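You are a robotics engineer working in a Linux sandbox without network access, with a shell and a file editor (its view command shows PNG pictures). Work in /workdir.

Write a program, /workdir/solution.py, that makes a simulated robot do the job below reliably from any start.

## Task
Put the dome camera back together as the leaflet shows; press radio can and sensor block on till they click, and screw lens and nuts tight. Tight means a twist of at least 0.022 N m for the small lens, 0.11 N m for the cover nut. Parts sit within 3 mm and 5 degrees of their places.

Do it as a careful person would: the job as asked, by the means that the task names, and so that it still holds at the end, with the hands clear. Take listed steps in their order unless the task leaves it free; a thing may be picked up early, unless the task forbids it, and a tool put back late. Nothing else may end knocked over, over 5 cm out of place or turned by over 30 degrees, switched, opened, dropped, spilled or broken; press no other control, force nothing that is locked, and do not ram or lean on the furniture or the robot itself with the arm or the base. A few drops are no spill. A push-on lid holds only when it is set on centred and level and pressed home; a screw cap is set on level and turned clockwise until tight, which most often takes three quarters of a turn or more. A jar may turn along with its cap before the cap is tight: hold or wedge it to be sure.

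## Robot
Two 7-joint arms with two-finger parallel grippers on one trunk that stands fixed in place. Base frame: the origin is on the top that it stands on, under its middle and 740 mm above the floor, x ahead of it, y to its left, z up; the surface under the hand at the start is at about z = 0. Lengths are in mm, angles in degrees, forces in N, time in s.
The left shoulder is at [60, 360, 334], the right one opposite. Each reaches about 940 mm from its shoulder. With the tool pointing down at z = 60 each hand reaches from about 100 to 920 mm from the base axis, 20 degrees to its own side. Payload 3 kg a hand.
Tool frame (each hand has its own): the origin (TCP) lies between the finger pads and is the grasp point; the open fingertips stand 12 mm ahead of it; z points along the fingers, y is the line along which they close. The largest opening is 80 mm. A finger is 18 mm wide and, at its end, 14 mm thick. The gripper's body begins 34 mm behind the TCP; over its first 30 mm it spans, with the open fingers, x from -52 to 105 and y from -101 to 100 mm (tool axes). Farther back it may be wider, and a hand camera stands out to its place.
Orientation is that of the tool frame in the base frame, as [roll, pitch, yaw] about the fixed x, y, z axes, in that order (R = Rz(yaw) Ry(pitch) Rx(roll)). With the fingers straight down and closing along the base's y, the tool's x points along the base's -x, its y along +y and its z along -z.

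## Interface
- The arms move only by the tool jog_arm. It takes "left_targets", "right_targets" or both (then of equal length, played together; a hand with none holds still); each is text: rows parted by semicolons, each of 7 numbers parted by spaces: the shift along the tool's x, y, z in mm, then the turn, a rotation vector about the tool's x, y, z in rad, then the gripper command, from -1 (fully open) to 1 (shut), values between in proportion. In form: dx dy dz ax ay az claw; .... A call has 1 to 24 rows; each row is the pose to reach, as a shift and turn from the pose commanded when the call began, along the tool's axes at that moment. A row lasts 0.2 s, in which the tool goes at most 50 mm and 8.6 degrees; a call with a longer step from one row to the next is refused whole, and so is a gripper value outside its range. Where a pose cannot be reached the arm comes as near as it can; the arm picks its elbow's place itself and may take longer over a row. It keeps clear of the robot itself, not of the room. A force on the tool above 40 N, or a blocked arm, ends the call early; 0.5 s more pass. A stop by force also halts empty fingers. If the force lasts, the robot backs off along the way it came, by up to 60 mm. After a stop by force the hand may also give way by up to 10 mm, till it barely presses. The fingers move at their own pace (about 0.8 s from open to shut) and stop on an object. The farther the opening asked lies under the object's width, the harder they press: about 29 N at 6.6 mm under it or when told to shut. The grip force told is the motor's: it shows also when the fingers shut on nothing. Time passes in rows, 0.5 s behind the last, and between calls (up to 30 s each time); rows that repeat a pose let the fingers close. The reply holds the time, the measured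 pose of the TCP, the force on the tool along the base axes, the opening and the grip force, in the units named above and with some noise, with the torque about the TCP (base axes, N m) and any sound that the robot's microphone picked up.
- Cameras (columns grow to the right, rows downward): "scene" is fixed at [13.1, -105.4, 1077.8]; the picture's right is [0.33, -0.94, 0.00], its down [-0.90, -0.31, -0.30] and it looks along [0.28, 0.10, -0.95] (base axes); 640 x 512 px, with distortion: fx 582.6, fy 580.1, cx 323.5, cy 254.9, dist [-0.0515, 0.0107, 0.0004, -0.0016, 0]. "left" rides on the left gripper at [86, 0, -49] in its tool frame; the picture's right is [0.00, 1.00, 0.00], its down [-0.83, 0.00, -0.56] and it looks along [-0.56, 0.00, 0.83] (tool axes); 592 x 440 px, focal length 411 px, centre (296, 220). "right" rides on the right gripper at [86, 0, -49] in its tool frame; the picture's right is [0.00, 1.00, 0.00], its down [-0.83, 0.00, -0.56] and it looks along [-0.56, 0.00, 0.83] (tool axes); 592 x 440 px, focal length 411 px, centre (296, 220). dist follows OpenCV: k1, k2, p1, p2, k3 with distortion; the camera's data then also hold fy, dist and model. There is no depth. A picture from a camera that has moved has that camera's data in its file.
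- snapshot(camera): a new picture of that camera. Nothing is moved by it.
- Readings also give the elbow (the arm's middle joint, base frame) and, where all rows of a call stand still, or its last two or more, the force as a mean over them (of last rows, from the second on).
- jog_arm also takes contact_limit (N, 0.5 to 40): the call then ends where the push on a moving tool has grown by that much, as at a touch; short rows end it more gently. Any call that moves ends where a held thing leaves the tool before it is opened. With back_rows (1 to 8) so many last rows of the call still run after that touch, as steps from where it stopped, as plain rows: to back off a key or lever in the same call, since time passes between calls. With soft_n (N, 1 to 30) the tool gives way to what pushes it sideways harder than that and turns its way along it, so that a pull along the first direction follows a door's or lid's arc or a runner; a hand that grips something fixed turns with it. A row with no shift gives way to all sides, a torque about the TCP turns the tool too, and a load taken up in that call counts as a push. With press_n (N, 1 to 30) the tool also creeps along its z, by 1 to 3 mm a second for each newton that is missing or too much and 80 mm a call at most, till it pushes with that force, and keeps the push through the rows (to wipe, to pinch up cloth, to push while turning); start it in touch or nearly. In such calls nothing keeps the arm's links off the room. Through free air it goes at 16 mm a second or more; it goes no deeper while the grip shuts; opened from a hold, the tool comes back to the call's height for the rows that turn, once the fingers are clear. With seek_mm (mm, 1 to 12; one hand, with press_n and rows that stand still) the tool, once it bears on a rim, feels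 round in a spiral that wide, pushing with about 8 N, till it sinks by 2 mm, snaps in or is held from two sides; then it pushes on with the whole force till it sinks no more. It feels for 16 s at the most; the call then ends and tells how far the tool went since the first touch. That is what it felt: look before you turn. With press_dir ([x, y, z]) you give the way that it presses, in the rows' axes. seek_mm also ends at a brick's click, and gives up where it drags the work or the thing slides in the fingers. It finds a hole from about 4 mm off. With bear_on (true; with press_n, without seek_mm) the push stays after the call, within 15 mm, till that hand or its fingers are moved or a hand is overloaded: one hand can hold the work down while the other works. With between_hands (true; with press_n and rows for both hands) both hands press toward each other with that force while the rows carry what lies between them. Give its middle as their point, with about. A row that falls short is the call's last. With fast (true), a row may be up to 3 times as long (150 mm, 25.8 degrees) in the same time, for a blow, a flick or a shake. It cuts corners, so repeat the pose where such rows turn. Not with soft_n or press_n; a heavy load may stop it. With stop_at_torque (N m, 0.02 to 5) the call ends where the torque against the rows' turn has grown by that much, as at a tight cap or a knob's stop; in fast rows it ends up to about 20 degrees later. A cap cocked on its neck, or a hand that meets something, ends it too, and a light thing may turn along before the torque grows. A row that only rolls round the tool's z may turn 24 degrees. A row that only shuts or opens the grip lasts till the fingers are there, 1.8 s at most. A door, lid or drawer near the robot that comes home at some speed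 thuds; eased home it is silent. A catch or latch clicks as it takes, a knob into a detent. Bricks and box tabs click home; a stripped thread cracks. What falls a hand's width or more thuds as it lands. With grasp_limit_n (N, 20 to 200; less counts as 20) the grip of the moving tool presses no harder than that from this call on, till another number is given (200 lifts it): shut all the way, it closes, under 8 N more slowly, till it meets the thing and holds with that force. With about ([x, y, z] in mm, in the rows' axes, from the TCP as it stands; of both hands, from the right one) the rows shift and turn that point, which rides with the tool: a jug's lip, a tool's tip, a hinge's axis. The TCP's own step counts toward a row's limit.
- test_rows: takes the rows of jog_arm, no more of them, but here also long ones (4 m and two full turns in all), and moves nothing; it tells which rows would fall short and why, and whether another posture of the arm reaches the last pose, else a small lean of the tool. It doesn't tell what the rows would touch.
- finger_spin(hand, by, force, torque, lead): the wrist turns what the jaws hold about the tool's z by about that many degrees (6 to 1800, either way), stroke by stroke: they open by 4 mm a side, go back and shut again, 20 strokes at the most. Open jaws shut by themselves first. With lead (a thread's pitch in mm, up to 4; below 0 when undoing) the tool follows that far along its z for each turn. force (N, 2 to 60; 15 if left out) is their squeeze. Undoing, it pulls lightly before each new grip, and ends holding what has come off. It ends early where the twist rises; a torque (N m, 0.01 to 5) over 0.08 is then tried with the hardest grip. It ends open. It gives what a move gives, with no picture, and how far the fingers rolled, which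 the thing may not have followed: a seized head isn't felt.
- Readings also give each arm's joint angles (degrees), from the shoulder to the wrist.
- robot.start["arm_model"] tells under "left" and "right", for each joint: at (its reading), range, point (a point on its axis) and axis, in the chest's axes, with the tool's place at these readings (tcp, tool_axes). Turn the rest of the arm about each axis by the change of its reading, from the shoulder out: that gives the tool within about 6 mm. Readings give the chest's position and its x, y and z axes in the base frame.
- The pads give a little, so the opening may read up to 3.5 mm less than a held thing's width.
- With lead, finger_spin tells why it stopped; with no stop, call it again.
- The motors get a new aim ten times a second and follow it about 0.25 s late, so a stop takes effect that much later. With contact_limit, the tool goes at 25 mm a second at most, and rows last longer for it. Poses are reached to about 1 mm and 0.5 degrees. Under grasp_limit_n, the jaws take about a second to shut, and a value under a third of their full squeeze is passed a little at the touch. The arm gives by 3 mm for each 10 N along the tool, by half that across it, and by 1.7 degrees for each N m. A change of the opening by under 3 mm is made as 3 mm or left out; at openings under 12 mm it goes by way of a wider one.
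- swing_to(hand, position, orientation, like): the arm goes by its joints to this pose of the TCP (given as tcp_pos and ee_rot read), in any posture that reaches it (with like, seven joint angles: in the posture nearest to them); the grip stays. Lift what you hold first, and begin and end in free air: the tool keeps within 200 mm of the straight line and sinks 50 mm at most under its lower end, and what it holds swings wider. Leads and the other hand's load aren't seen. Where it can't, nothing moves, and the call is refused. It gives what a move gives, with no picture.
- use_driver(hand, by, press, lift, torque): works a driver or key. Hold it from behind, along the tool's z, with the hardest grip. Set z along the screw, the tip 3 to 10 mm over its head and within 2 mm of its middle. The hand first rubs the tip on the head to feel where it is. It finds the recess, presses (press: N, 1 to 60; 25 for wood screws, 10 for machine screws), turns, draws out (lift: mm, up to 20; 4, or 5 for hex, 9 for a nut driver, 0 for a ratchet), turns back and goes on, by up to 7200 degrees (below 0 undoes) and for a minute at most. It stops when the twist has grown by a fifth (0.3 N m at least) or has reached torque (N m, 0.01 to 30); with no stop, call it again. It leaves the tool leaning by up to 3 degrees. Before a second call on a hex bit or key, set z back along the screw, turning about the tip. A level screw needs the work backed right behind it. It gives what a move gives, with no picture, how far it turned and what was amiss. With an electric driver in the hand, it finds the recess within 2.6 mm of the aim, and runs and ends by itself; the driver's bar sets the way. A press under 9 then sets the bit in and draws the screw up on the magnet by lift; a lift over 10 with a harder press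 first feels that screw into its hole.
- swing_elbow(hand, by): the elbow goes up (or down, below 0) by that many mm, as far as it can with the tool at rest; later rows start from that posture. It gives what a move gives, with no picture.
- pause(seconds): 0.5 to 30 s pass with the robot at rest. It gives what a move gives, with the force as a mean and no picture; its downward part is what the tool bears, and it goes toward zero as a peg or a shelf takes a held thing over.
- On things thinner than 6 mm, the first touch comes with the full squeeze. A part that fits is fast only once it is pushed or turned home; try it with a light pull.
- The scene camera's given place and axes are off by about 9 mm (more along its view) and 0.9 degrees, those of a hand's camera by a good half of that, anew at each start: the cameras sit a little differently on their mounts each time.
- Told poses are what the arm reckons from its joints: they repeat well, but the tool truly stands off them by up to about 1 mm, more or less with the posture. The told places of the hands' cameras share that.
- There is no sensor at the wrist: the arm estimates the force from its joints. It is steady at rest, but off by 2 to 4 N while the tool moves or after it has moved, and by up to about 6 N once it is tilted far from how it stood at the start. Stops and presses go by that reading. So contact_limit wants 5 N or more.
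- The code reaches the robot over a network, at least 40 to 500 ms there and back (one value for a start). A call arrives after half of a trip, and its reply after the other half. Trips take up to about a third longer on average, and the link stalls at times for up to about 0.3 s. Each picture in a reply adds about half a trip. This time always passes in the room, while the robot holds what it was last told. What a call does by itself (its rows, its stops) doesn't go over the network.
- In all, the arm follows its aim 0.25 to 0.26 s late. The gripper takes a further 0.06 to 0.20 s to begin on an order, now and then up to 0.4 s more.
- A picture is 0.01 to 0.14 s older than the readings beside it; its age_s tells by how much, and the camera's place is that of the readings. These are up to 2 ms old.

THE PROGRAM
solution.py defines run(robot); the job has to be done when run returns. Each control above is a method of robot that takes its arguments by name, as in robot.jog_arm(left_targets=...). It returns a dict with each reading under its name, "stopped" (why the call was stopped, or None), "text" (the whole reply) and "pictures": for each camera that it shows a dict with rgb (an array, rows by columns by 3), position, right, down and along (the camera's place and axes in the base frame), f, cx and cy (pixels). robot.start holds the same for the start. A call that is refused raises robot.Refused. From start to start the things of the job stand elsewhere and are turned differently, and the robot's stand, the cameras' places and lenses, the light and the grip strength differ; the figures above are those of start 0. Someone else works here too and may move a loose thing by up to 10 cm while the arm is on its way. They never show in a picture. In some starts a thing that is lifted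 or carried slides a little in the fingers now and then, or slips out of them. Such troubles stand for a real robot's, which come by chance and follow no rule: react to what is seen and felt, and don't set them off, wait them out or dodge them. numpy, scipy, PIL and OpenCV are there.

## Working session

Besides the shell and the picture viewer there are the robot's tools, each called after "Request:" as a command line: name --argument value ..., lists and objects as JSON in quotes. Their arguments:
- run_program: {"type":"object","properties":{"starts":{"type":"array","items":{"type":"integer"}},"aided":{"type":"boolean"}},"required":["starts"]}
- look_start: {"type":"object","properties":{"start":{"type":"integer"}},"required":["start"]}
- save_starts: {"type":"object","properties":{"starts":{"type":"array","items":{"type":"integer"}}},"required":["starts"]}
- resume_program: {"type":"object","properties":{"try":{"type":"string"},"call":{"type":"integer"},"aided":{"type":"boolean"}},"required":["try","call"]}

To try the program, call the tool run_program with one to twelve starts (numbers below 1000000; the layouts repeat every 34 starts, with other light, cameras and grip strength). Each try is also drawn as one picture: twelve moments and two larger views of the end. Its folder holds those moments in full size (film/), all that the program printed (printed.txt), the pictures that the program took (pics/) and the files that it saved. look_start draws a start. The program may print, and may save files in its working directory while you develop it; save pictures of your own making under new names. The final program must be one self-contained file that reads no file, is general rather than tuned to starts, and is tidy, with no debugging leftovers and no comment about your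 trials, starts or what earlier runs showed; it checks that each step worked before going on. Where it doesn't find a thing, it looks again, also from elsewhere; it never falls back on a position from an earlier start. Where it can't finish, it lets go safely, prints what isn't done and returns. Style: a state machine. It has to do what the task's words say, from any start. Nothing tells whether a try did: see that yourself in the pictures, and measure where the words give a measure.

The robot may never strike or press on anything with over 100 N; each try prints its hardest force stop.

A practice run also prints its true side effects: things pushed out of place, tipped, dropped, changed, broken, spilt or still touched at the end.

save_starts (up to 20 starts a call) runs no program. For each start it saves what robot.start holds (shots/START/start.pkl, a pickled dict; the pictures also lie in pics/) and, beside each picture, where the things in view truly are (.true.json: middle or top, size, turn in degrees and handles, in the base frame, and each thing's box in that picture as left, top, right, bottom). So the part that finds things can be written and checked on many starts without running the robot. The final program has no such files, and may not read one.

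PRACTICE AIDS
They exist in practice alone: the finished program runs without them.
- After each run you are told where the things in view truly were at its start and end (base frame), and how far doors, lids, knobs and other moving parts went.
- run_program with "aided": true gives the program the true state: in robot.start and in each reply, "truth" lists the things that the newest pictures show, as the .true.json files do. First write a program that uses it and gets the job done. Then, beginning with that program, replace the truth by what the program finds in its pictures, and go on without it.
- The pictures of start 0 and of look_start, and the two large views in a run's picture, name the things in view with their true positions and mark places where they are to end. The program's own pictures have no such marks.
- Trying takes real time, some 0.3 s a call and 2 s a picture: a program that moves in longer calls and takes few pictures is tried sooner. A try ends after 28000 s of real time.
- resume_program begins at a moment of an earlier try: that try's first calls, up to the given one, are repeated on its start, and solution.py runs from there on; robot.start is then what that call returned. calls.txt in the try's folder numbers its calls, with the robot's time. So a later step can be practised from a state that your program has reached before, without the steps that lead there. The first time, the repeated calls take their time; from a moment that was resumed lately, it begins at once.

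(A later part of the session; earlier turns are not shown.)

```bash
cd /workdir; cat src/e_parts.py src/f_room.py
```

```text
# ---------------------------------------------------------------- the kit

MAT_TOP = 8.0
STUDS = ((61, 0), (-35, 50), (-35, -50))


class Kind:
    """A kind of part, standing on z = 0.

    symmetry is the turn after which it looks the same (0 if round). It is gripped by the section of its shape
    given as (length, width, z0, z1), with the fingertips at the height tips; jaws lists the closing directions
    that suit its place. perch is the height of the kit's holder for it. keys counts the last pieces of the shape,
    if they alone tell the turn of a round body. typical is the likeness that a true match reaches.
    """

    def __init__(self, name, hue, symmetry, shape, section=None, tips=0.0, jaws=(0, 90), perch=0.0, tumbles=True,
                 keys=0, typical=0.7):
        self.name, self.hue, self.symmetry, self.shape = name, hue, symmetry, shape
        self.section, self.tips, self.jaws, self.perch, self.tumbles = section, tips, jaws, perch, tumbles
        self.keys, self.typical = shape[len(shape) - keys:], typical
        self.skin = skin_of(shape, 5.0)
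        self.height, self.radius = self.skin[:, 2].max(), norm(self.skin[:, :2]).max()
        self.middle = vec(0, 0, self.height / 2)
        foot = self.skin[self.skin[:, 2] < 0.5, :2]
        self.tipping = math.degrees(math.atan2(np.abs(foot).max(0).min(), self.height / 2))
        self.stepped = bool(section) and np.abs(foot[:, 0]).max() > section[0] / 2 + 1

    def closings(self, jaws):
        """(direction, width) for closing on the section along these directions, or any if it is round."""
        directions = sorted({(jaw + back) % 360 for jaw in jaws for back in (0, 180)}) if self.symmetry else range(0, 360, 15)
        return [(jaw, self.section[jaw % 180 == 90]) for jaw in directions]

    def resting(self, R, xy, level):
        """The pose with these axes that has its middle over xy and its lowest point at level."""
        return Pose(np.r_[(xy[:2] - (R @ self.middle)[:2]), level - (self.skin @ R[2]).min()], R)

    def attitudes(self, way):
        """Axes for all turns of a part that is "upright", "lying" or "inverted"."""
        period = 0 if self.keys else self.symmetry
        poised = {"upright": [np.eye(3)], "inverted": [turn(X, 180)],
                  "lying": [turn(X, 90) @ turn(Z, roll) for roll in range(0, period or 1, 90) if self.tumbles]}[way]
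        yaws = np.arange(0, 360 if way == "lying" else period or 1, min(15, 300 / self.radius))
        return [turn(Z, yaw) @ R for R in poised for yaw in yaws]


BASE = Kind("dome base", "grey", 360, [
    Round(78, 0, 13.6, bore=70, rims=""), Round(72.7, 13.6, 16, bore=70, rims=""),
    Round(70, 0, 6, rims="", top="grey"),
    ring_mark(78, 13.6, tone=1), ring_mark(72.7, 13.6, tone=-1), ring_mark(70, 16, tone=1), ring_mark(70, 6, tone=1),
    *[Round(2.5, 6, 59, at=at, rims="foot side") for at in STUDS], *[ring_mark(1.5, 60, at=at) for at in STUDS],
    Round(16.6, 6, 10.5, bore=14.5, at=(-38, 0), rims="top foot", tone=1),
    box_mark(34.8, 22.9, 9.5, at=(14, -36), tone=1), box_mark(31.5, 19.5, 9.5, at=(14, -36), tone=-1),
    *[box(1.65, 22.9, 6, 9.5, at=(14 + side * 16.6, -36), rims="") for side in (-1, 1)],
    *[box(34.8, 1.7, 6, 9.5, at=(14, -36 + side * 10.6), rims="") for side in (-1, 1)],
    Round(4.7, 6, 8.5, at=(14, 2), tone=1), Round(2.5, 8.5, 14, at=(14, 2), tone=1),
    Round(3.4, 6, 8.5, at=(14, 38), tone=1), Round(1.25, 8.5, 14, at=(14, 38), tone=1),
    box(21.3, 7.4, 6, 8.5, at=(14, 20), rims="top foot", tone=1)], keys=19)
BASE_RIM = BASE.shape[:7]

SPEAKER = Kind("loudspeaker", "grey", 0, [
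    Round(14, 0, 11.2, rims="side"), ring_mark(14, 11.2, tone=1), Round(12.3, 11.2, 12.1, rims="top", tone=-1, top="dark")],
    (27.5, 27.5, 0, 11), tips=5.7)
DESICCANT = Kind("desiccant block", "orange", 180, [box(29.8, 17.8, 0, 11.8, top="orange", wall="orange")],
                 (30, 18, 0, 12), tips=5)
POWER = Kind("power board", "blue", 360, [
    box(48, 30, 0, 1.6, rims="top", top="blue"), box(15.8, 17.8, 1.6, 12.7),
    box(19, 6.8, 1.6, 12.9, rims="top", tone=-1, top="dark"),
    *[Round(4, 12.7, 12.7, at=(0, side * 6.2), rims="", top="brass") for side in (-1, 1)],
    ring_mark(2.9, 1.6, at=(-18, 0), top="hole"), ring_mark(1.6, 1.6, at=(18, 0))],
    (19, 18, 2, 13), tips=4, jaws=(90,), tumbles=False)
SPACER = Kind("brass spacer", "brass", 0, [
    Round(6.3, 0, 20, bore=3, rims="", top="brass", wall="brass"), Round(6.3, 0, 20, clear=True),
    ring_mark(3.5, 20, tone=-1), ring_mark(3.2, 0, tone=1)], (12.7, 12.7, 4, 20), tips=12.5)
MAINBOARD = Kind("mainboard", "green", 360, [
    Prism([(68, 3), (39.5, 31.5), (25.2, 43.5), (8.7, 49.6), (-36.9, 58), (-42.1, 53.2), (-50.3, 0),
           (-42.1, -53.2), (-36.9, -58), (8.7, -49.6), (25.2, -43.5), (39.5, -31.5), (68, -3)],
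          0, 1.6, rims="top", top="green"),
    box(19.6, 19.6, 1.6, 10.8, tone=-1, wall="dark"), box_mark(12.5, 12.5, 10.8, tone=1),
    box(6, 12, 1.6, 6.6, at=(-39, 0), tone=1), *[ring_mark(2.9, 1.6, at=at, tone=-1) for at in STUDS]],
    (19.8, 19.8, 2, 11), tips=3.2, perch=6.4, tumbles=False, typical=0.45)
BLOCK = Kind("sensor block", "teal", 90, [box(27.9, 27.9, 0, 13.8, top="teal", wall="teal"), Round(6, 13.8, 20, top="dark")],
             (28, 28, 0, 14), tips=3.5)
CAN = Kind("radio can", "grey", 180, [box(17.8, 11.8, 0, 12.8, rims="foot side"), box_mark(17.8, 11.8, 12.8, tone=1, top="light")],
           (18, 12, 0, 13), tips=3.5)
LENS = Kind("small lens", "grey", 0, [
    Round(8.9, 0, 17.5, wall="dark"), ring_mark(7.6, 18, tone=1), ring_mark(6.4, 18, tone=-1, top="violet")],
    (18, 18, 0, 18), tips=5)
RING = Kind("infrared ring", "red", 30, [
    Round(20.8, 0, 6.2, bore=10, top="red", wall="red"),
    *[ring_mark(1.6, 7.5, at=(turn(Z, angle) @ X)[:2] * 17.5, tone=1) for angle in range(0, 360, 30)]],
    (42, 42, 0, 6), tips=-1, jaws=range(0, 180, 15), perch=6.6, tumbles=False, keys=12)
HOOD = Kind("lens hood", "grey", 0, [
    Round(13.9, 0, 8.7, clear=True), Round(13.9, 0, 8.7, bore=9.6, rims="", top="grey", wall="dark"),
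    ring_mark(10.1, 8.7, tone=-1)], (28, 28, 0, 9), tips=2.8)
LINER = Kind("black liner", "grey", 0, [
    Round(29.2, 0, 14.1, clear=True), Round(29.2, 0, 14.1, bore=21.9, rims="", wall="dark"),
    Round(24.6, 14.1, 22.2, bore=21.9, rims="top side", top="dark")], (49.4, 49.4, 14, 22), tips=15.5, typical=0.45)
BUBBLE = Kind("clear bubble", "grey", 0, [
    Round(29.8, 0, 2, bore=25.7, rims="top", tone=1, top="grey"),
    *[Round(r, z0, z1, rims="", clear=True) for r, z0, z1 in ((27, 2, 22), (25, 22, 30), (19, 30, 36), (12, 36, 39))]],
    (54, 54, 2, 16), tips=4, tumbles=False)
COVER = Kind("dome cover", "grey", 360, [
    Round(77.9, 0, 34.2, rims="foot side", clear=True), Round(77.9, 0, 34.2, bore=27.5, rims="", top="grey"),
    ring_mark(77.9, 34.2, tone=1), Round(29.8, 34.2, 43.9, bore=27.5),
    *[ring_mark(3, 34.2, at=at, tone=-1) for at in STUDS]],
    (59.6, 59.6, 34, 44), tips=35.7, jaws=range(0, 180, 15), tumbles=False, keys=3)
NUT = Kind("cover nut", "grey", 0, [
    Round(7, 0, 3.2, rims="foot side"), Round(9.8, 3.2, 14.1, top="grey", wall="grey"),
    ring_mark(2.7, 14.1, tone=-1, top="hole"), ring_mark(2.7, 0, tone=1)], (19.8, 19.8, 3, 14), tips=4.5)
PEG = Kind("holder peg", "grey", 0, [Round(8, 0, 4, rims="top", tone=1, top="light")], tumbles=False)
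KINDS = (SPEAKER, DESICCANT, POWER, SPACER, MAINBOARD, BLOCK, CAN, LENS, RING, HOOD, LINER, BUBBLE, COVER, NUT)


class Thing:
    """A part in the room; score tells how surely it was recognised."""

    def __init__(self, kind, pose, score=1.0):
        self.kind, self.pose, self.score = kind, pose, score

    @property
    def middle(self):
        return self.pose(self.kind.middle)

    @property
    def body(self):
        return self.kind.shape, self.pose


class Step:
    """One part's place on its host. It begins to engage entry mm above that place; fixing is how it is made fast."""

    def __init__(self, kind, host, place, entry, fixing=None):
        self.kind, self.host, self.place, self.entry, self.fixing = kind, host, place, entry, fixing


STEPS = [
    Step(SPEAKER, BASE, flat(-38, 0, 6), 4.5),
    Step(DESICCANT, BASE, flat(14, -36, 6), 3.5),
    Step(POWER, BASE, flat(14, 20, 8.5, 90), 6.5),
    *[Step(SPACER, BASE, flat(*at, 6), 54) for at in STUDS],
    Step(MAINBOARD, BASE, flat(0, 0, 26), 34),
    Step(BLOCK, MAINBOARD, flat(0, 0, 1.6), 9.2, "click"),
    Step(CAN, MAINBOARD, flat(-39, 0, 1.6, 90), 5, "click"),
    Step(LENS, BLOCK, flat(0, 0, 13.8), 6.2, "screw"),
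    Step(RING, LENS, flat(0, 0, 0), 18),
    Step(HOOD, LENS, flat(0, 0, 6.2), 12),
    Step(LINER, MAINBOARD, flat(0, 0, 1.6), 32),
    Step(BUBBLE, LINER, flat(0, 0, 14.1), 18),
    Step(COVER, BASE, flat(0, 0, 13.6), 68),
    *[Step(NUT, COVER, flat(*at, 34.2), 12.2, "screw") for at in STUDS]]


# ---------------------------------------------------------------- the room

# Fixed to the robot's stand: the camera post with its bracket, and the feet of the arms.
STAND = [Round(52, 0, 46), box(190, 62, 40, 104, at=(-15, 0)),
         *[box(188, 186, 0, 20, at=(-6, y)) for y in (-360, 360)],
         *[box(150, 150, 0, 70, at=(-20, y)) for y in (-360, 360)],
         *[Round(r, 0, z, at=(60, y)) for r, z in ((76, 40), (68, 100), (60, 300)) for y in (-360, 360)]]
# Fixed to the kit board, about the dome base: the board itself and its holders.
MAT = [box(330, 810, -MAT_TOP, 0, at=(55, 0))]
HOLDERS = [box(24, 26, 0, 5, at=(-60, 135)), Round(8, 0, 11, at=(-50, -137)), Round(8, 0, 4, at=(10, -137)),
           *[Round(3, 0, 5, at=(-60, y)) for y in (200, 245, 290)], *[Round(5, 0, 9, at=(30 + x, 255 + y)) for x, y in STUDS]]


class Room:
    """What the arms have to keep clear of: furniture, the parts fitted so far and the loose ones."""

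    def __init__(self):
        self.board = None
        self.fitted, self.loose = [], []

    def rest(self, kind, R, xy, lift=0.0):
        """The pose with these axes that has its middle over xy and lies on the mat or the table, or lift above."""
        pose = kind.resting(R, xy, 0.0)
        skin = pose(kind.skin)
        over_mat = MAT[0].distance_across(self.board.inv()(skin)[:, :2]) < -0.5
        return pose.shifted((max(0.0, (MAT_TOP * over_mat - skin[:, 2]).max()) + lift) * Z)

    def ceiling(self):
        """The height that clears all parts."""
        return max([68.0] + [thing.pose.p[2] + thing.kind.height for thing in self.fitted]) if self.board else 290.0

    def furniture_distance(self, points):
        z = points[..., 2]
        post = np.hypot(points[..., 0] + 0.2 * np.maximum(z - 100, 0), points[..., 1]) - 24
        distances = [post, distance_to(STAND[:2], points)]
        if self.board:
            x, y, _ = np.moveaxis(self.board.inv()(points), -1, 0)
            leaflet = np.maximum.reduce([(229 - x) * 0.878 + z * 0.479, np.abs(y) - 213, z - 268])
            distances += [leaflet, y + 640, 435 - x]
        return np.min(distances, 0)

    def ground_distance(self, points):
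        return np.minimum(points[..., 2], distance_to(MAT + HOLDERS, self.board.inv()(points)))

    def clearance(self, balls, without=None):
        """How far the nearest of the balls is from the table and all that stands on it, up to 10 mm."""
        nearest = min(10.0, (self.furniture_distance(balls[:, :3]) - balls[:, 3]).min())
        low = balls[balls[:, 2] - balls[:, 3] < self.ceiling() + 10]
        if not len(low):
            return nearest
        points, radii = low[:, :3], low[:, 3]
        bodies = [(STAND[2:], Pose())]
        bodies += [thing.body for thing in self.fitted + self.loose if thing is not without
                   and (norm(points[:, :2] - thing.middle[:2]) - radii).min() < thing.kind.radius + 20]
        distances = [self.ground_distance(points)] + [distance_to(shape, pose.inv()(points)) for shape, pose in bodies]
        return min(nearest, (np.min(distances, 0) - radii).min())

    def free_spots(self, radius, without):
        """Spots on the mat with room for a part and the fingers, those in easy reach of both hands first."""
        spots = self.board(grid(np.arange(-100, 220, 12), np.arange(-400, 400, 12), [1]))
        local = self.board.inv()(spots)
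        room = np.minimum(distance_to(HOLDERS, local), 25 - MAT[0].distance_across(local[:, :2]) - 10)
        for thing in self.fitted + self.loose:
            if thing is not without:
                room = np.minimum(room, norm(spots[:, :2] - thing.middle[:2]) - thing.kind.radius)
        cost = norm(spots[:, :2] - (self.board.p[0] + 140, 0)) + 6 * np.maximum(0, radius + 40 - room)
        chosen = []
        for index in np.argsort(cost):
            if room[index] > radius + 20 and all(norm(spots[index] - spot) > 35 for spot in chosen):
                chosen.append(spots[index])
            if len(chosen) == 6:
                break
        return chosen

    def open_ground(self, points):
        """Which points lie on the table, off the stand and the leaflet."""
        x, y, _ = self.board.inv()(points).T
        return ((x > -375) & (x < 420) & (np.abs(y) < 640) & ((x < 235) | (np.abs(y) > 215)) & (np.hypot(x, y) > 80)
                & (distance_to(STAND, points * (1, 1, 0) + Z) > 3))


# ---------------------------------------------------------------- recognising parts

LEVEL_ENOUGH = 4.0
CONVINCING = 0.55


def colour_cast(views):
    """The camera's tint, judged by the green mat."""
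    chroma = np.vstack([view.chroma[::4, ::4].reshape(-1, 2) for view in views])
    greenish = chroma[(chroma[:, 0] < -0.15) & (chroma[:, 1] < 0.1)]
    return np.median(greenish, 0) - HUES["mat"][0] if len(greenish) else np.zeros(2)


def hue_peaks(kind, view):
    """Pixels where a patch of the kind's colour and size lies on bare ground, best first."""
    centre = view.on_level(view.centre, MAT_TOP + kind.height / 2)
    size = max(3, round(0.8 * kind.radius * view.f / norm(centre - view.camera.p))) | 1
    own = view.colours[kind.hue] if kind.hue != "grey" else np.maximum.reduce(
        [view.colours[name] for name in ("grey", "dark", "violet")])
    own = own[::2, ::2]
    inner, outer = cv2.blur(own, (size, size)), cv2.blur(own, (2 * size + 1,) * 2)
    response = cv2.GaussianBlur(np.sqrt(np.maximum(inner, 0)) * (1 - (4 * outer - inner) / 3), (0, 0), size / 6)
    rows, columns = np.nonzero((response >= cv2.dilate(response, np.ones((size, size)))) & (response > 0.3))
    order = np.argsort(-response[rows, columns])
    return 2.0 * np.c_[columns, rows][order]


def sought(shape, view, pose, mm, others=()):
    """(likeness, pose) of the best match within so many mm."""
    return view.search(shape, pose, round(mm * view.f / norm(pose.p - view.camera.p)) + 1, others)


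def rated(kind, views, pose, others=()):
    likeness = np.mean([view.likeness(kind.shape, pose, 1, others).max() for view in views])
    return Thing(kind, pose, float(likeness) / kind.typical)


def spun_to_keys(kind, view, pose, others=()):
    """The pose turned about its axis till the marks on a round body match."""
    step = 75 / kind.radius
    poses = [pose * flat(0, 0, 0, yaw) for yaw in np.arange(0, kind.symmetry, step)]
    return max(poses, key=lambda turned: view.likeness(kind.keys, turned, 1, [(kind.shape, turned), *others]).max())


def guesses(kind, view, spot, room, reach, others, fallen=False, tilted=False):
    """Poses on the view's ray to the spot that match best: upright, or else also fallen over, or also tilted."""
    def tried(R, near, mm, lift=0.0):
        pose = room.rest(kind, R, near, lift)
        for _ in range(2):
            pose = room.rest(kind, R, view.on_level(view.project(near), pose(kind.middle)[2]), lift)
        return *sought(kind.shape, view, pose, mm, others), lift

    def best(options, count=1):
        return sorted(options, key=lambda option: -option[0])[:count]

    found = best((tried(R, spot, reach, lift) for R in kind.attitudes("upright") for lift in {0.0, kind.perch}),
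                 4 if kind.symmetry == 360 else 1 + bool(kind.perch))
    if fallen:
        found += best((tried(R, spot, reach) for R in kind.attitudes("lying")), 4)
        found += best(tried(R, spot, reach) for R in kind.attitudes("inverted"))
    axes = [turn(Z, yaw) @ X for yaw in range(0, 360, 45)] + [Z, -Z]
    for option in [option for option in found if option[1].tilt < 135 and tilted]:
        for angle in (24, 14, 10, 6):
            _, pose, lift = option
            option, = best([option] + [tried(turn(axis, angle) @ pose.R, pose(kind.middle), 4, lift) for axis in axes])
        found.append(option)
    return [pose for _, pose, _ in found]


def crossing(views, points):
    """The point nearest to the rays from each view through its point."""
    weights = [np.eye(3) - 0.999 * np.outer(ray, ray) for ray in (unit(p - v.camera.p) for v, p in zip(views, points))]
    return np.linalg.solve(sum(weights), sum(w @ p for w, p in zip(weights, points)))


def slid(kind, views, pose, others):
    """The Thing fitted to the views by sliding and turning it on its level."""
    return rated(kind, views, Fit(kind.shape, views, pose, (2, 2, 0.05, 0, 0, 6), (5, 3, 2), others).pose, others)


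def refined(kind, views, pose, room, others):
    """Things near the pose as the views show them together: one fitted freely, and one set level if it nearly is."""
    seen = [sought(kind.shape, view, pose, 7, others)[1].p for view in views]
    free = Fit(kind.shape, views, Pose(crossing(views, seen), pose.R), (2, 2, 2, 6, 6, 6), (5, 4, 3, 2, 2), others).pose
    things = [rated(kind, views, free, others)]
    if free.tilt < 15:
        level = min((room.rest(kind, turn(Z, free.yaw), free(kind.middle), lift) for lift in {0.0, kind.perch}),
                    key=lambda resting: abs(resting.p[2] - free.p[2]))
        things.append(slid(kind, views, level, others))
    return things


def credit(thing, room):
    """A Thing's score, lessened the less likely its attitude is where it lies."""
    tilt, over_edge = thing.pose.tilt, abs(MAT[0].distance_across(room.board.inv()(thing.middle)[:2])) < thing.kind.radius + 3
    if tilt < 0.01:
        return thing.score
    if tilt > 120:
        return 0.72 * thing.score
    return thing.score * (0.8 if tilt < LEVEL_ENOUGH else 0.93 if over_edge or tilt > 75 else 0.82)


def identify(kind, views, spot, room, reach, others=()):
    """The likeliest Thing of this kind near the spot, however it lies."""
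    things = [thing for pose in guesses(kind, views[0], spot, room, reach, others, fallen=True, tilted=True)
              for thing in refined(kind, views, pose, room, others)]
    thing = max(things, key=lambda thing: credit(thing, room))
    if kind.keys:
        thing, = sorted(refined(kind, views, spun_to_keys(kind, views[0], thing.pose, others), room, others),
                        key=lambda thing: credit(thing, room))[-1:]
    return thing


def spot_things(view, kinds, room):
    """All that may be a loose part of these kinds in the view."""
    found, others = [], [thing.body for thing in room.fitted]
    for kind in kinds:
        spots = view.on_level(hue_peaks(kind, view), MAT_TOP + kind.height / 2)
        spots = spots[room.open_ground(spots) & view.shows(spots, others, border=8)]
        for spot in spots[:8 if kind.hue == "grey" else 4]:
            poses = guesses(kind, view, spot, room, 2 + kind.radius / 2, others, fallen=kind.tumbles and kind.radius < 21)
            thing = max((slid(kind, [view], pose, others) for pose in poses), key=lambda thing: credit(thing, room))
            found.append(Thing(kind, thing.pose, credit(thing, room)))
    return found


def sifted(things, wanted):
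    """The surest things that do not overlap, no more of each kind than wanted lists; large and coloured ones go first."""
    def rank(thing):
        return thing.score + 0.3 * (thing.kind.hue != "grey") + min(thing.score, CONVINCING) * min(thing.kind.radius / 25, 1)

    kept, wanted = [], list(wanted)
    for thing in sorted(things, key=rank, reverse=True):
        apart = all(norm((thing.middle - other.middle)[:2]) > 0.7 * (thing.kind.radius + other.kind.radius) for other in kept)
        if apart and thing.kind in wanted and thing.score > (0.45 if thing.kind.hue == "grey" else 0.3):
            wanted.remove(thing.kind)
            kept.append(thing)
    return kept
```

```bash
cd /workdir; cat src/g_drive.py src/h_plan.py
```

```text
# ---------------------------------------------------------------- driving the robot

FULL_GAP = 80.0
GAZE = unit(vec(-0.5624, 0, 0.8269))
GIVEN_MOUNT = Pose((86, 0, -49), np.c_[Y, np.cross(GAZE, Y), GAZE])


class Setback(Exception):
    """A step did not go as planned."""


def camera_pose(picture):
    axes = np.c_[picture["right"], picture["down"], picture["along"]]
    return Pose(picture["position"], Rotation.from_matrix(axes).as_matrix())


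def aimed_at(target, distance, R):
    """The tool pose with these axes whose camera looks at the target from that distance."""
    return Pose(target - R @ (distance * GAZE + GIVEN_MOUNT.p), R)


class Body:
    """The robot with its newest readings."""

    def __init__(self, robot):
        self.robot, self.reading = robot, robot.start
        chest = Pose(self.reading["chest position"], np.array(self.reading["chest axes"]).T)
        self.hands = [Hand(self, name, Arm(self.reading["arm_model"][name], chest)) for name in HANDS]

    def other(self, hand):
        return self.hands[hand is self.hands[0]]

    def call(self, control, **arguments):
        """Runs a control and tells why it was stopped, if it was."""
        try:
            self.reading = getattr(self.robot, control)(**arguments)
        except self.robot.Refused as refusal:
            raise Setback(f"{control} was refused: {refusal}") from None
        return self.reading["stopped"]

    def picture(self, camera):
        return self.robot.snapshot(camera=camera)["pictures"][camera]

    def overview(self):
        """The scene camera's picture, freed of its distortion."""
        picture = self.picture("scene")
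        given, ideal = (np.array([[picture["f"], 0, picture["cx"]], [0, fy, picture["cy"]], [0, 0, 1]])
                        for fy in (picture.get("fy", picture["f"]), picture["f"]))
        rgb = cv2.undistort(picture["rgb"], given, np.array(picture.get("dist", np.zeros(5)), float), None, ideal)
        return View({**picture, "rgb": rgb}, camera_pose(picture), Pose(), FULL_GAP)


class Hand:
    """One arm with its gripper and camera. held is the part in the fingers, posed in tool axes.

    offset shifts the places told with this hand's pictures into the frame that both hands share.
    """

    def __init__(self, body, name, arm):
        self.body, self.name, self.arm = body, name, arm
        self.mount, self.cast, self.offset = GIVEN_MOUNT, np.zeros(2), np.zeros(3)
        self.opening, self.held = FULL_GAP, None
        self.biases, self.bias = [], np.zeros(3)

    def read(self, key):
        return np.array(self.body.reading[f"{self.name}_{key}"], float)

    @property
    def pose(self):
        R = Rotation.from_euler("xyz", self.read("ee_rot"), degrees=True).as_matrix()
        return Pose(self.read("tcp_pos") + self.bias + self.offset, R)

    @property
    def q(self):
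        return self.read("joint angles")

    @property
    def gap(self):
        return float(self.read("finger_gap"))

    def jog(self, steps, **options):
        """Goes through the steps, each a Pose in the tool's present axes."""
        claw = 1 - 2 * self.opening / FULL_GAP
        rows = "; ".join(" ".join(f"{value:.4f}" for value in (*step.p, *rotvec(step.R), claw)) for step in steps)
        return self.body.call("jog_arm", **{f"{self.name}_targets": rows}, **options)

    def move(self, goal, stride=40.0, **options):
        """Goes straight to the goal; tells why it stopped short, if it did."""
        change = self.pose.inv() * goal
        spin = rotvec(change.R)
        count = max(1, math.ceil(max(norm(change.p) / stride, math.degrees(norm(spin)) / 8)))
        count = count if count <= 24 or norm(change.p) > 24 * 45 else 24
        shares = np.arange(1, count + 1) / count
        return self.jog([Pose(share * change.p, cv2.Rodrigues(share * spin)[0]) for share in shares], **options)

    def go(self, goal, stride=40.0, **options):
        stopped = self.move(goal, stride, **options)
        if stopped:
            raise Setback(f"the {self.name} hand was stopped: {stopped}")

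    def grip(self, opening, **options):
        self.opening = float(np.clip(opening, 0, FULL_GAP))
        self.jog([Pose()], **options)

    def swing(self, q):
        pose = self.arm.pose(q)
        stopped = self.body.call("swing_to", hand=self.name, position=pose.p.tolist(), like=np.asarray(q).tolist(),
                                 orientation=Rotation.from_matrix(pose.R).as_euler("xyz", degrees=True).tolist())
        if stopped:
            raise Setback(f"the {self.name} arm was stopped: {stopped}")

    def look(self):
        self.body.call("pause", seconds=0.5)
        picture = self.body.picture(self.name)
        tool = camera_pose(picture) * GIVEN_MOUNT.inv()
        self.biases.append(tool.p - self.read("tcp_pos"))
        self.bias = np.median(self.biases, 0)
        return View(picture, tool.shifted(self.offset), self.mount, self.gap, self.cast)


# ---------------------------------------------------------------- moving through the room

PARKED = vec(35, -40, 0, 85, 0, 100, 0)
ASIDE = vec(0, -40, 0, 100, 0, 90, 0)
HEADROOM = 12.0
ARM_SPACING = 36.0


def outfit(gap, held=None):
    """Balls over the hand, its fingers and the Thing that they hold, in tool axes."""
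    balls = [HAND_BALLS, finger_balls(gap)]
    if held:
        skin = held.pose(held.kind.skin[::1 + len(held.kind.skin) // 60])
        balls.append(np.c_[skin, np.full(len(skin), 2.0)])
    return np.vstack(balls)


def placed_balls(pose, balls):
    return np.c_[pose(balls[:, :3]), balls[:, 3]]


class Pilot:
    """Finds postures and ways that keep clear of the room and of the robot itself, and takes them."""

    def __init__(self, body, room):
        self.body, self.room, self.refused = body, room, []

    def leeway(self, hand, q, balls, other_q=PARKED, airborne=True):
        """The least room that is left at each posture; an airborne hand has to stay above all parts."""
        centres, radii = hand.arm.balls(q, balls)
        others, other_radii = self.body.other(hand).arm.balls(other_q)
        high = slice(7, None if airborne else len(radii) - len(balls))
        return np.minimum.reduce([
            (self.room.furniture_distance(centres[:, 7:]) - radii[7:]).min(1),
            (centres[:, high, 2] - radii[high]).min(1) - self.room.ceiling(),
            ball_gaps(centres[:, 10:], radii[10:], others, other_radii) - ARM_SPACING,
            ball_gaps(centres[:, FOREARM_END], radii[FOREARM_END], centres[:, TRUNK_END], radii[TRUNK_END])])

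    def posture(self, hand, pose):
        """(cost, joint angles) of the easiest free posture for the pose, or None."""
        q = hand.arm.postures(pose)
        cost = (np.abs(q[:, 2]) + np.abs(q[:, 4]) + 8 * np.maximum(0, 15 - hand.arm.slack(q))
                + 0.15 * np.abs(q - hand.q).max(1, initial=0))
        for refused in self.refused:
            cost += 300 * (np.abs(q - refused).max(1, initial=0) < 20)
        easiest = np.argsort(cost)[:48:2]
        if not len(easiest):
            return None
        leeway = self.leeway(hand, q[easiest], HAND_BALLS, airborne=False)
        cost = np.where(leeway > 4, cost[easiest] + 4 * np.maximum(0, 30 - leeway), np.inf)
        return (cost.min(), q[easiest][cost.argmin()]) if np.isfinite(cost.min()) else None

    def nearest_posture(self, hand, pose, like, balls):
        q = hand.arm.postures(pose)
        q = q[np.argsort(np.abs(q - like).sum(1))[:8]]
        if len(q):
            q = q[(np.abs(q - like).max(1) < 75) & (self.leeway(hand, q, balls) > 3)]
        return q[0] if len(q) else None

    def above(self, pose, balls, up=Z):
        """The pose drawn back along up until the balls clear all parts."""
        lowest = (pose(balls[:, :3])[:, 2] - balls[:, 3]).min()
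        return pose.shifted(up * max(0.0, self.room.ceiling() + HEADROOM - lowest) / up[2])

    def rise(self, hand, up=Z):
        pose = hand.pose
        goal = self.above(pose, outfit(hand.gap, hand.held), up)
        if norm(goal.p - pose.p) > 3:
            hand.go(goal, stride=25 if hand.held else 40)

    def route(self, hand, goal):
        """Postures that lead to the goal by free, straight moves of the joints."""
        balls, other_q, start = outfit(hand.gap, hand.held), self.body.other(hand).q, hand.q

        def free(a, b):
            leeway = self.leeway(hand, np.linspace(a, b, 3 + int(np.abs(a - b).max() / 4)), balls, other_q)
            return leeway.min() > min(8, leeway[0] - 1, leeway[-1] - 1)

        if free(start, goal):
            return [goal]
        chance = np.random.default_rng(len(self.refused))
        for spread in np.linspace(0, 55, 250):
            via = start + chance.uniform(0.2, 0.8) * (goal - start) + vec(0, -14, 0, -10, 0, 8, 0) + spread * chance.normal(size=7)
            if hand.arm.slack(via) > 8 and self.leeway(hand, via, balls, other_q)[0] > 15 and free(start, via) and free(via, goal):
                return [via, goal]
        raise Setback(f"the {hand.name} arm finds no free way")

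    def swing(self, hand, q):
        if np.abs(hand.q - q).max() > 0.3:
            self.rise(hand)
            for posture in self.route(hand, q):
                hand.swing(posture)

    def travel(self, hand, q):
        """Parks the other arm and takes this one to the posture."""
        other = self.body.other(hand)
        if np.abs(other.q - PARKED).max() > 8:
            self.swing(other, PARKED)
        try:
            self.swing(hand, q)
        except Setback:
            self.refused.append(q)
            raise

    def viewpoint(self, hands, target, distance, yaws=range(0, 360, 30), pitches=(34, 20, 48, 6)):
        """(hand, posture) that best looks at the target, or None; the first yaw and pitch are preferred."""
        options = [(2 * abs(pitch - pitches[0]) + 0.3 * abs(wrap(yaw - yaws[0], 180)), hand, yaw, pitch)
                   for hand in hands for yaw in yaws for pitch in pitches]
        best_cost, best = np.inf, None
        for penalty, hand, yaw, pitch in sorted(options, key=lambda option: option[0]):
            pose = aimed_at(target, distance, pointing_down(yaw, pitch))
            found = penalty < best_cost and self.posture(hand, pose)
            if found and penalty + found[0] < best_cost and self.leeway(hand, found[1], outfit(FULL_GAP))[0] > 4:
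                best_cost, best = penalty + found[0], (hand, found[1])
        return best


def ball_gaps(centres, radii, others, other_radii):
    squares = dot(centres, centres)[:, :, None] + dot(others, others)[:, None] - 2 * centres @ others.transpose(0, 2, 1)
    return (np.sqrt(np.maximum(squares, 0)) - radii[:, None] - other_radii).min((1, 2))


# ---------------------------------------------------------------- choosing grasps

PICK_PLAY, RELEASE_PLAY = 10.0, 7.0
PITCHES = (0, 12, -12, 24, -24, 36, 48)


class Station:
    """A tool pose near the work, with the free pose above it and the posture there."""

    def __init__(self, cost, pose, hover, q):
        self.cost, self.pose, self.hover, self.q = cost, pose, hover, q

    @property
    def up(self):
        return unit(self.hover.p - self.pose.p + 1e-3 * Z)


class Plan:
    """How one hand takes a part and where it puts it: in its place (direct), or down on the mat for a better grasp."""

    def __init__(self, hand, thing, width, pick, put, direct):
        self.hand, self.thing, self.width, self.pick, self.put, self.direct = hand, thing, width, pick, put, direct


class Grasps:
    def __init__(self, pilot):
        self.pilot, self.room, self.hands = pilot, pilot.room, pilot.body.hands

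    def station(self, hand, pose, gap, thing, held=None):
        """A Station at the pose if the hand fits there with this opening; thing itself is no obstacle."""
        def clearance(at):
            return self.room.clearance(placed_balls(at, outfit(gap)), without=thing)

        room = clearance(pose)
        found = room > 0.2 and self.pilot.posture(hand, pose)
        if not found:
            return None
        balls, closing = outfit(gap, held), pose.R[:, 1]
        for up in (unit(Z - closing * closing[2]), -pose.R[:, 2]):
            hover = self.pilot.above(pose, balls, up)
            q = self.pilot.nearest_posture(hand, hover, found[1], balls)
            if q is not None and all(clearance(pose.shifted(mm * up)) > 0.2 for mm in (12, 30)):
                return Station(found[0] + 8 * max(0.0, 4 - room), pose, hover, q)
        return None

    def direct(self, thing, goal, hands):
        """The best Plan that takes an upright part straight to the goal, or None."""
        kind, best = thing.kind, None
        upright = flat(*thing.pose.p, thing.pose.yaw)
        for hand in hands:
            puts = {}
            for jaw, width in kind.closings(kind.jaws):
                grip = Pose((0, 0, kind.tips + FINGERTIP), pointing_down(jaw - 90))
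                pick = self.station(hand, upright * grip, width + PICK_PLAY, thing)
                for spin in range(0, 360, kind.symmetry or 15) if pick else ():
                    key = (jaw + spin) % 360, width
                    if key not in puts:
                        puts[key] = self.station(hand, goal * flat(0, 0, 0, spin) * grip, width + RELEASE_PLAY, thing,
                                                 Thing(kind, grip.inv()))
                    put = puts[key]
                    cost = pick.cost + put.cost + 0.1 * np.abs(pick.q - put.q).max() if put else np.inf
                    if cost < (best[0] if best else np.inf):
                        best = cost, Plan(hand, thing, width, pick, put, True)

    def holds(self, thing):
        """(cost, tool axes, width, pitch, pitch for setting down) for ways to take a part however it lies."""
        kind, pose, found = thing.kind, thing.pose, []
        if not kind.symmetry and pose.tilt > LEVEL_ENOUGH:
            pose = pose * flat(0, 0, 0, math.degrees(math.atan2(pose.R[2, 1], pose.R[2, 0])))
        closings = kind.closings((0, 90, *kind.jaws))
        for (jaw, width), skew, roll in product(closings, (0, 20, -20) if len(closings) == 4 or pose.tilt > 60 else (0,), (0, 14, -14)):
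            closing = pose.R @ turn(Z, jaw) @ X
            slope = math.degrees(math.asin(np.clip(closing[2], -1, 1)))
            if abs(slope - roll) > 26 or (roll and abs(slope) > 40):
                continue
            level = pointing_down(math.degrees(math.atan2(closing[1], closing[0])) - 90 + skew) @ turn(X, -roll)
            span = width + 0.3 * (abs(skew) / 20 * max(kind.section[:2]) + abs(slope - roll) / 20 * kind.height)
            lean = float(signed_angle(level[:, 1], -level[:, 2], pose.R[:, 2] - level[:, 1] * (level[:, 1] @ pose.R[:, 2])))
            for pitch in PITCHES:
                setting = float(np.clip(wrap(pitch - lean), min(PITCHES), max(PITCHES)))
                left = abs(wrap(pitch - lean) - setting)
                cost = 0.8 * abs(pitch) + 3 * abs(slope - roll) + abs(roll) + 4 * abs(skew)
                if left < kind.tipping - 10 or pose.tilt > 135:
                    found.append((cost + 0.4 * abs(setting) + 2 * left, level @ turn(Y, pitch), span, pitch, setting))
                if 60 < pose.tilt:
                    found.append((cost + 260, level @ turn(Y, pitch), span, pitch, pitch))
        return sorted(found, key=lambda hold: hold[0])

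    def seat_pads(self, thing, R, width, swivel):
        """The tool pose with these axes that has most of the part between the pads and keeps the fingertips off
        the ground, both now and after the hand has pitched by swivel; None if there is none."""
        kind, (_, _, z0, z1) = thing.kind, thing.kind.section
        spine = thing.pose(np.linspace((0, 0, z0), (0, 0, z1), 15))
        tcps = spine.mean(0) + grid([0, -3, 3, -6, 6], [0], np.arange(3, -17, -1.0)) @ R.T
        local = (spine - tcps[:, None]) @ R
        overlap = (z1 - z0) * np.mean((np.abs(local[..., 0]) < 8) & (np.abs(local[..., 2] - 1) < 10.5), 1)
        outer = (width + PICK_PLAY) / 2 + 14
        tips = tcps[:, None] + grid([-9, 9], [-outer, -width / 2, width / 2, outer], [FINGERTIP]) @ R.T
        upright = R @ turn(Y, swivel) @ R.T
        fits = (self.room.ground_distance(tips).min(1) > 1.2) & (overlap > min(4, (z1 - z0) / 2))
        fits &= (tips @ upright[2]).min(1) > (thing.pose(kind.skin) @ upright[2]).min() + 1
        if kind.stepped:
            fits &= thing.pose.inv()(tips)[..., 2].min(1) > z0 + 0.8
        merit = np.where(fits, overlap - 0.25 * norm(local.mean(1)), -np.inf)
        return Pose(tcps[merit.argmax()], R) if fits.any() else None

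    def setting_down(self, hand, held, width, pitch, thing):
        """The Station for setting the held part down on a free spot of the mat, or None."""
        for spot in self.room.free_spots(held.kind.radius, thing)[:6]:
            stations = []
            for yaw in range(0, 360, 30):
                R = pointing_down(yaw, pitch)
                pose = held.kind.resting(R @ held.pose.R, spot, MAT_TOP) * held.pose.inv()
                stations.append(self.station(hand, pose, width + PICK_PLAY, thing, held))
            if any(stations):
                return min(filter(None, stations), key=lambda station: station.cost)
        return None

    def fetch(self, thing, hands):
        """The best Plan that takes a part as it lies and stands it up on the mat, or None."""
        picks = []
        for penalty, R, width, pitch, setting in self.holds(thing):
            if picks and penalty > min(pick[0] for pick in picks) - 25:
                break
            tool = self.seat_pads(thing, R, width, setting - pitch)
            for hand in hands if tool else ():
                pick = self.station(hand, tool, width + PICK_PLAY, thing)
                picks += [(penalty + pick.cost, hand, pick, width, setting)] if pick else []
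        for _, hand, pick, width, setting in sorted(picks, key=lambda pick: pick[0])[:5]:
            put = self.setting_down(hand, Thing(thing.kind, pick.pose.inv() * thing.pose), width, setting, thing)
            if put:
                return Plan(hand, thing, width, pick, put, False)
        return None

    def plan(self, thing, goal, hands):
        level = thing.pose.tilt < LEVEL_ENOUGH
        return (level and self.direct(thing, goal, hands)) or self.fetch(thing, hands)
```

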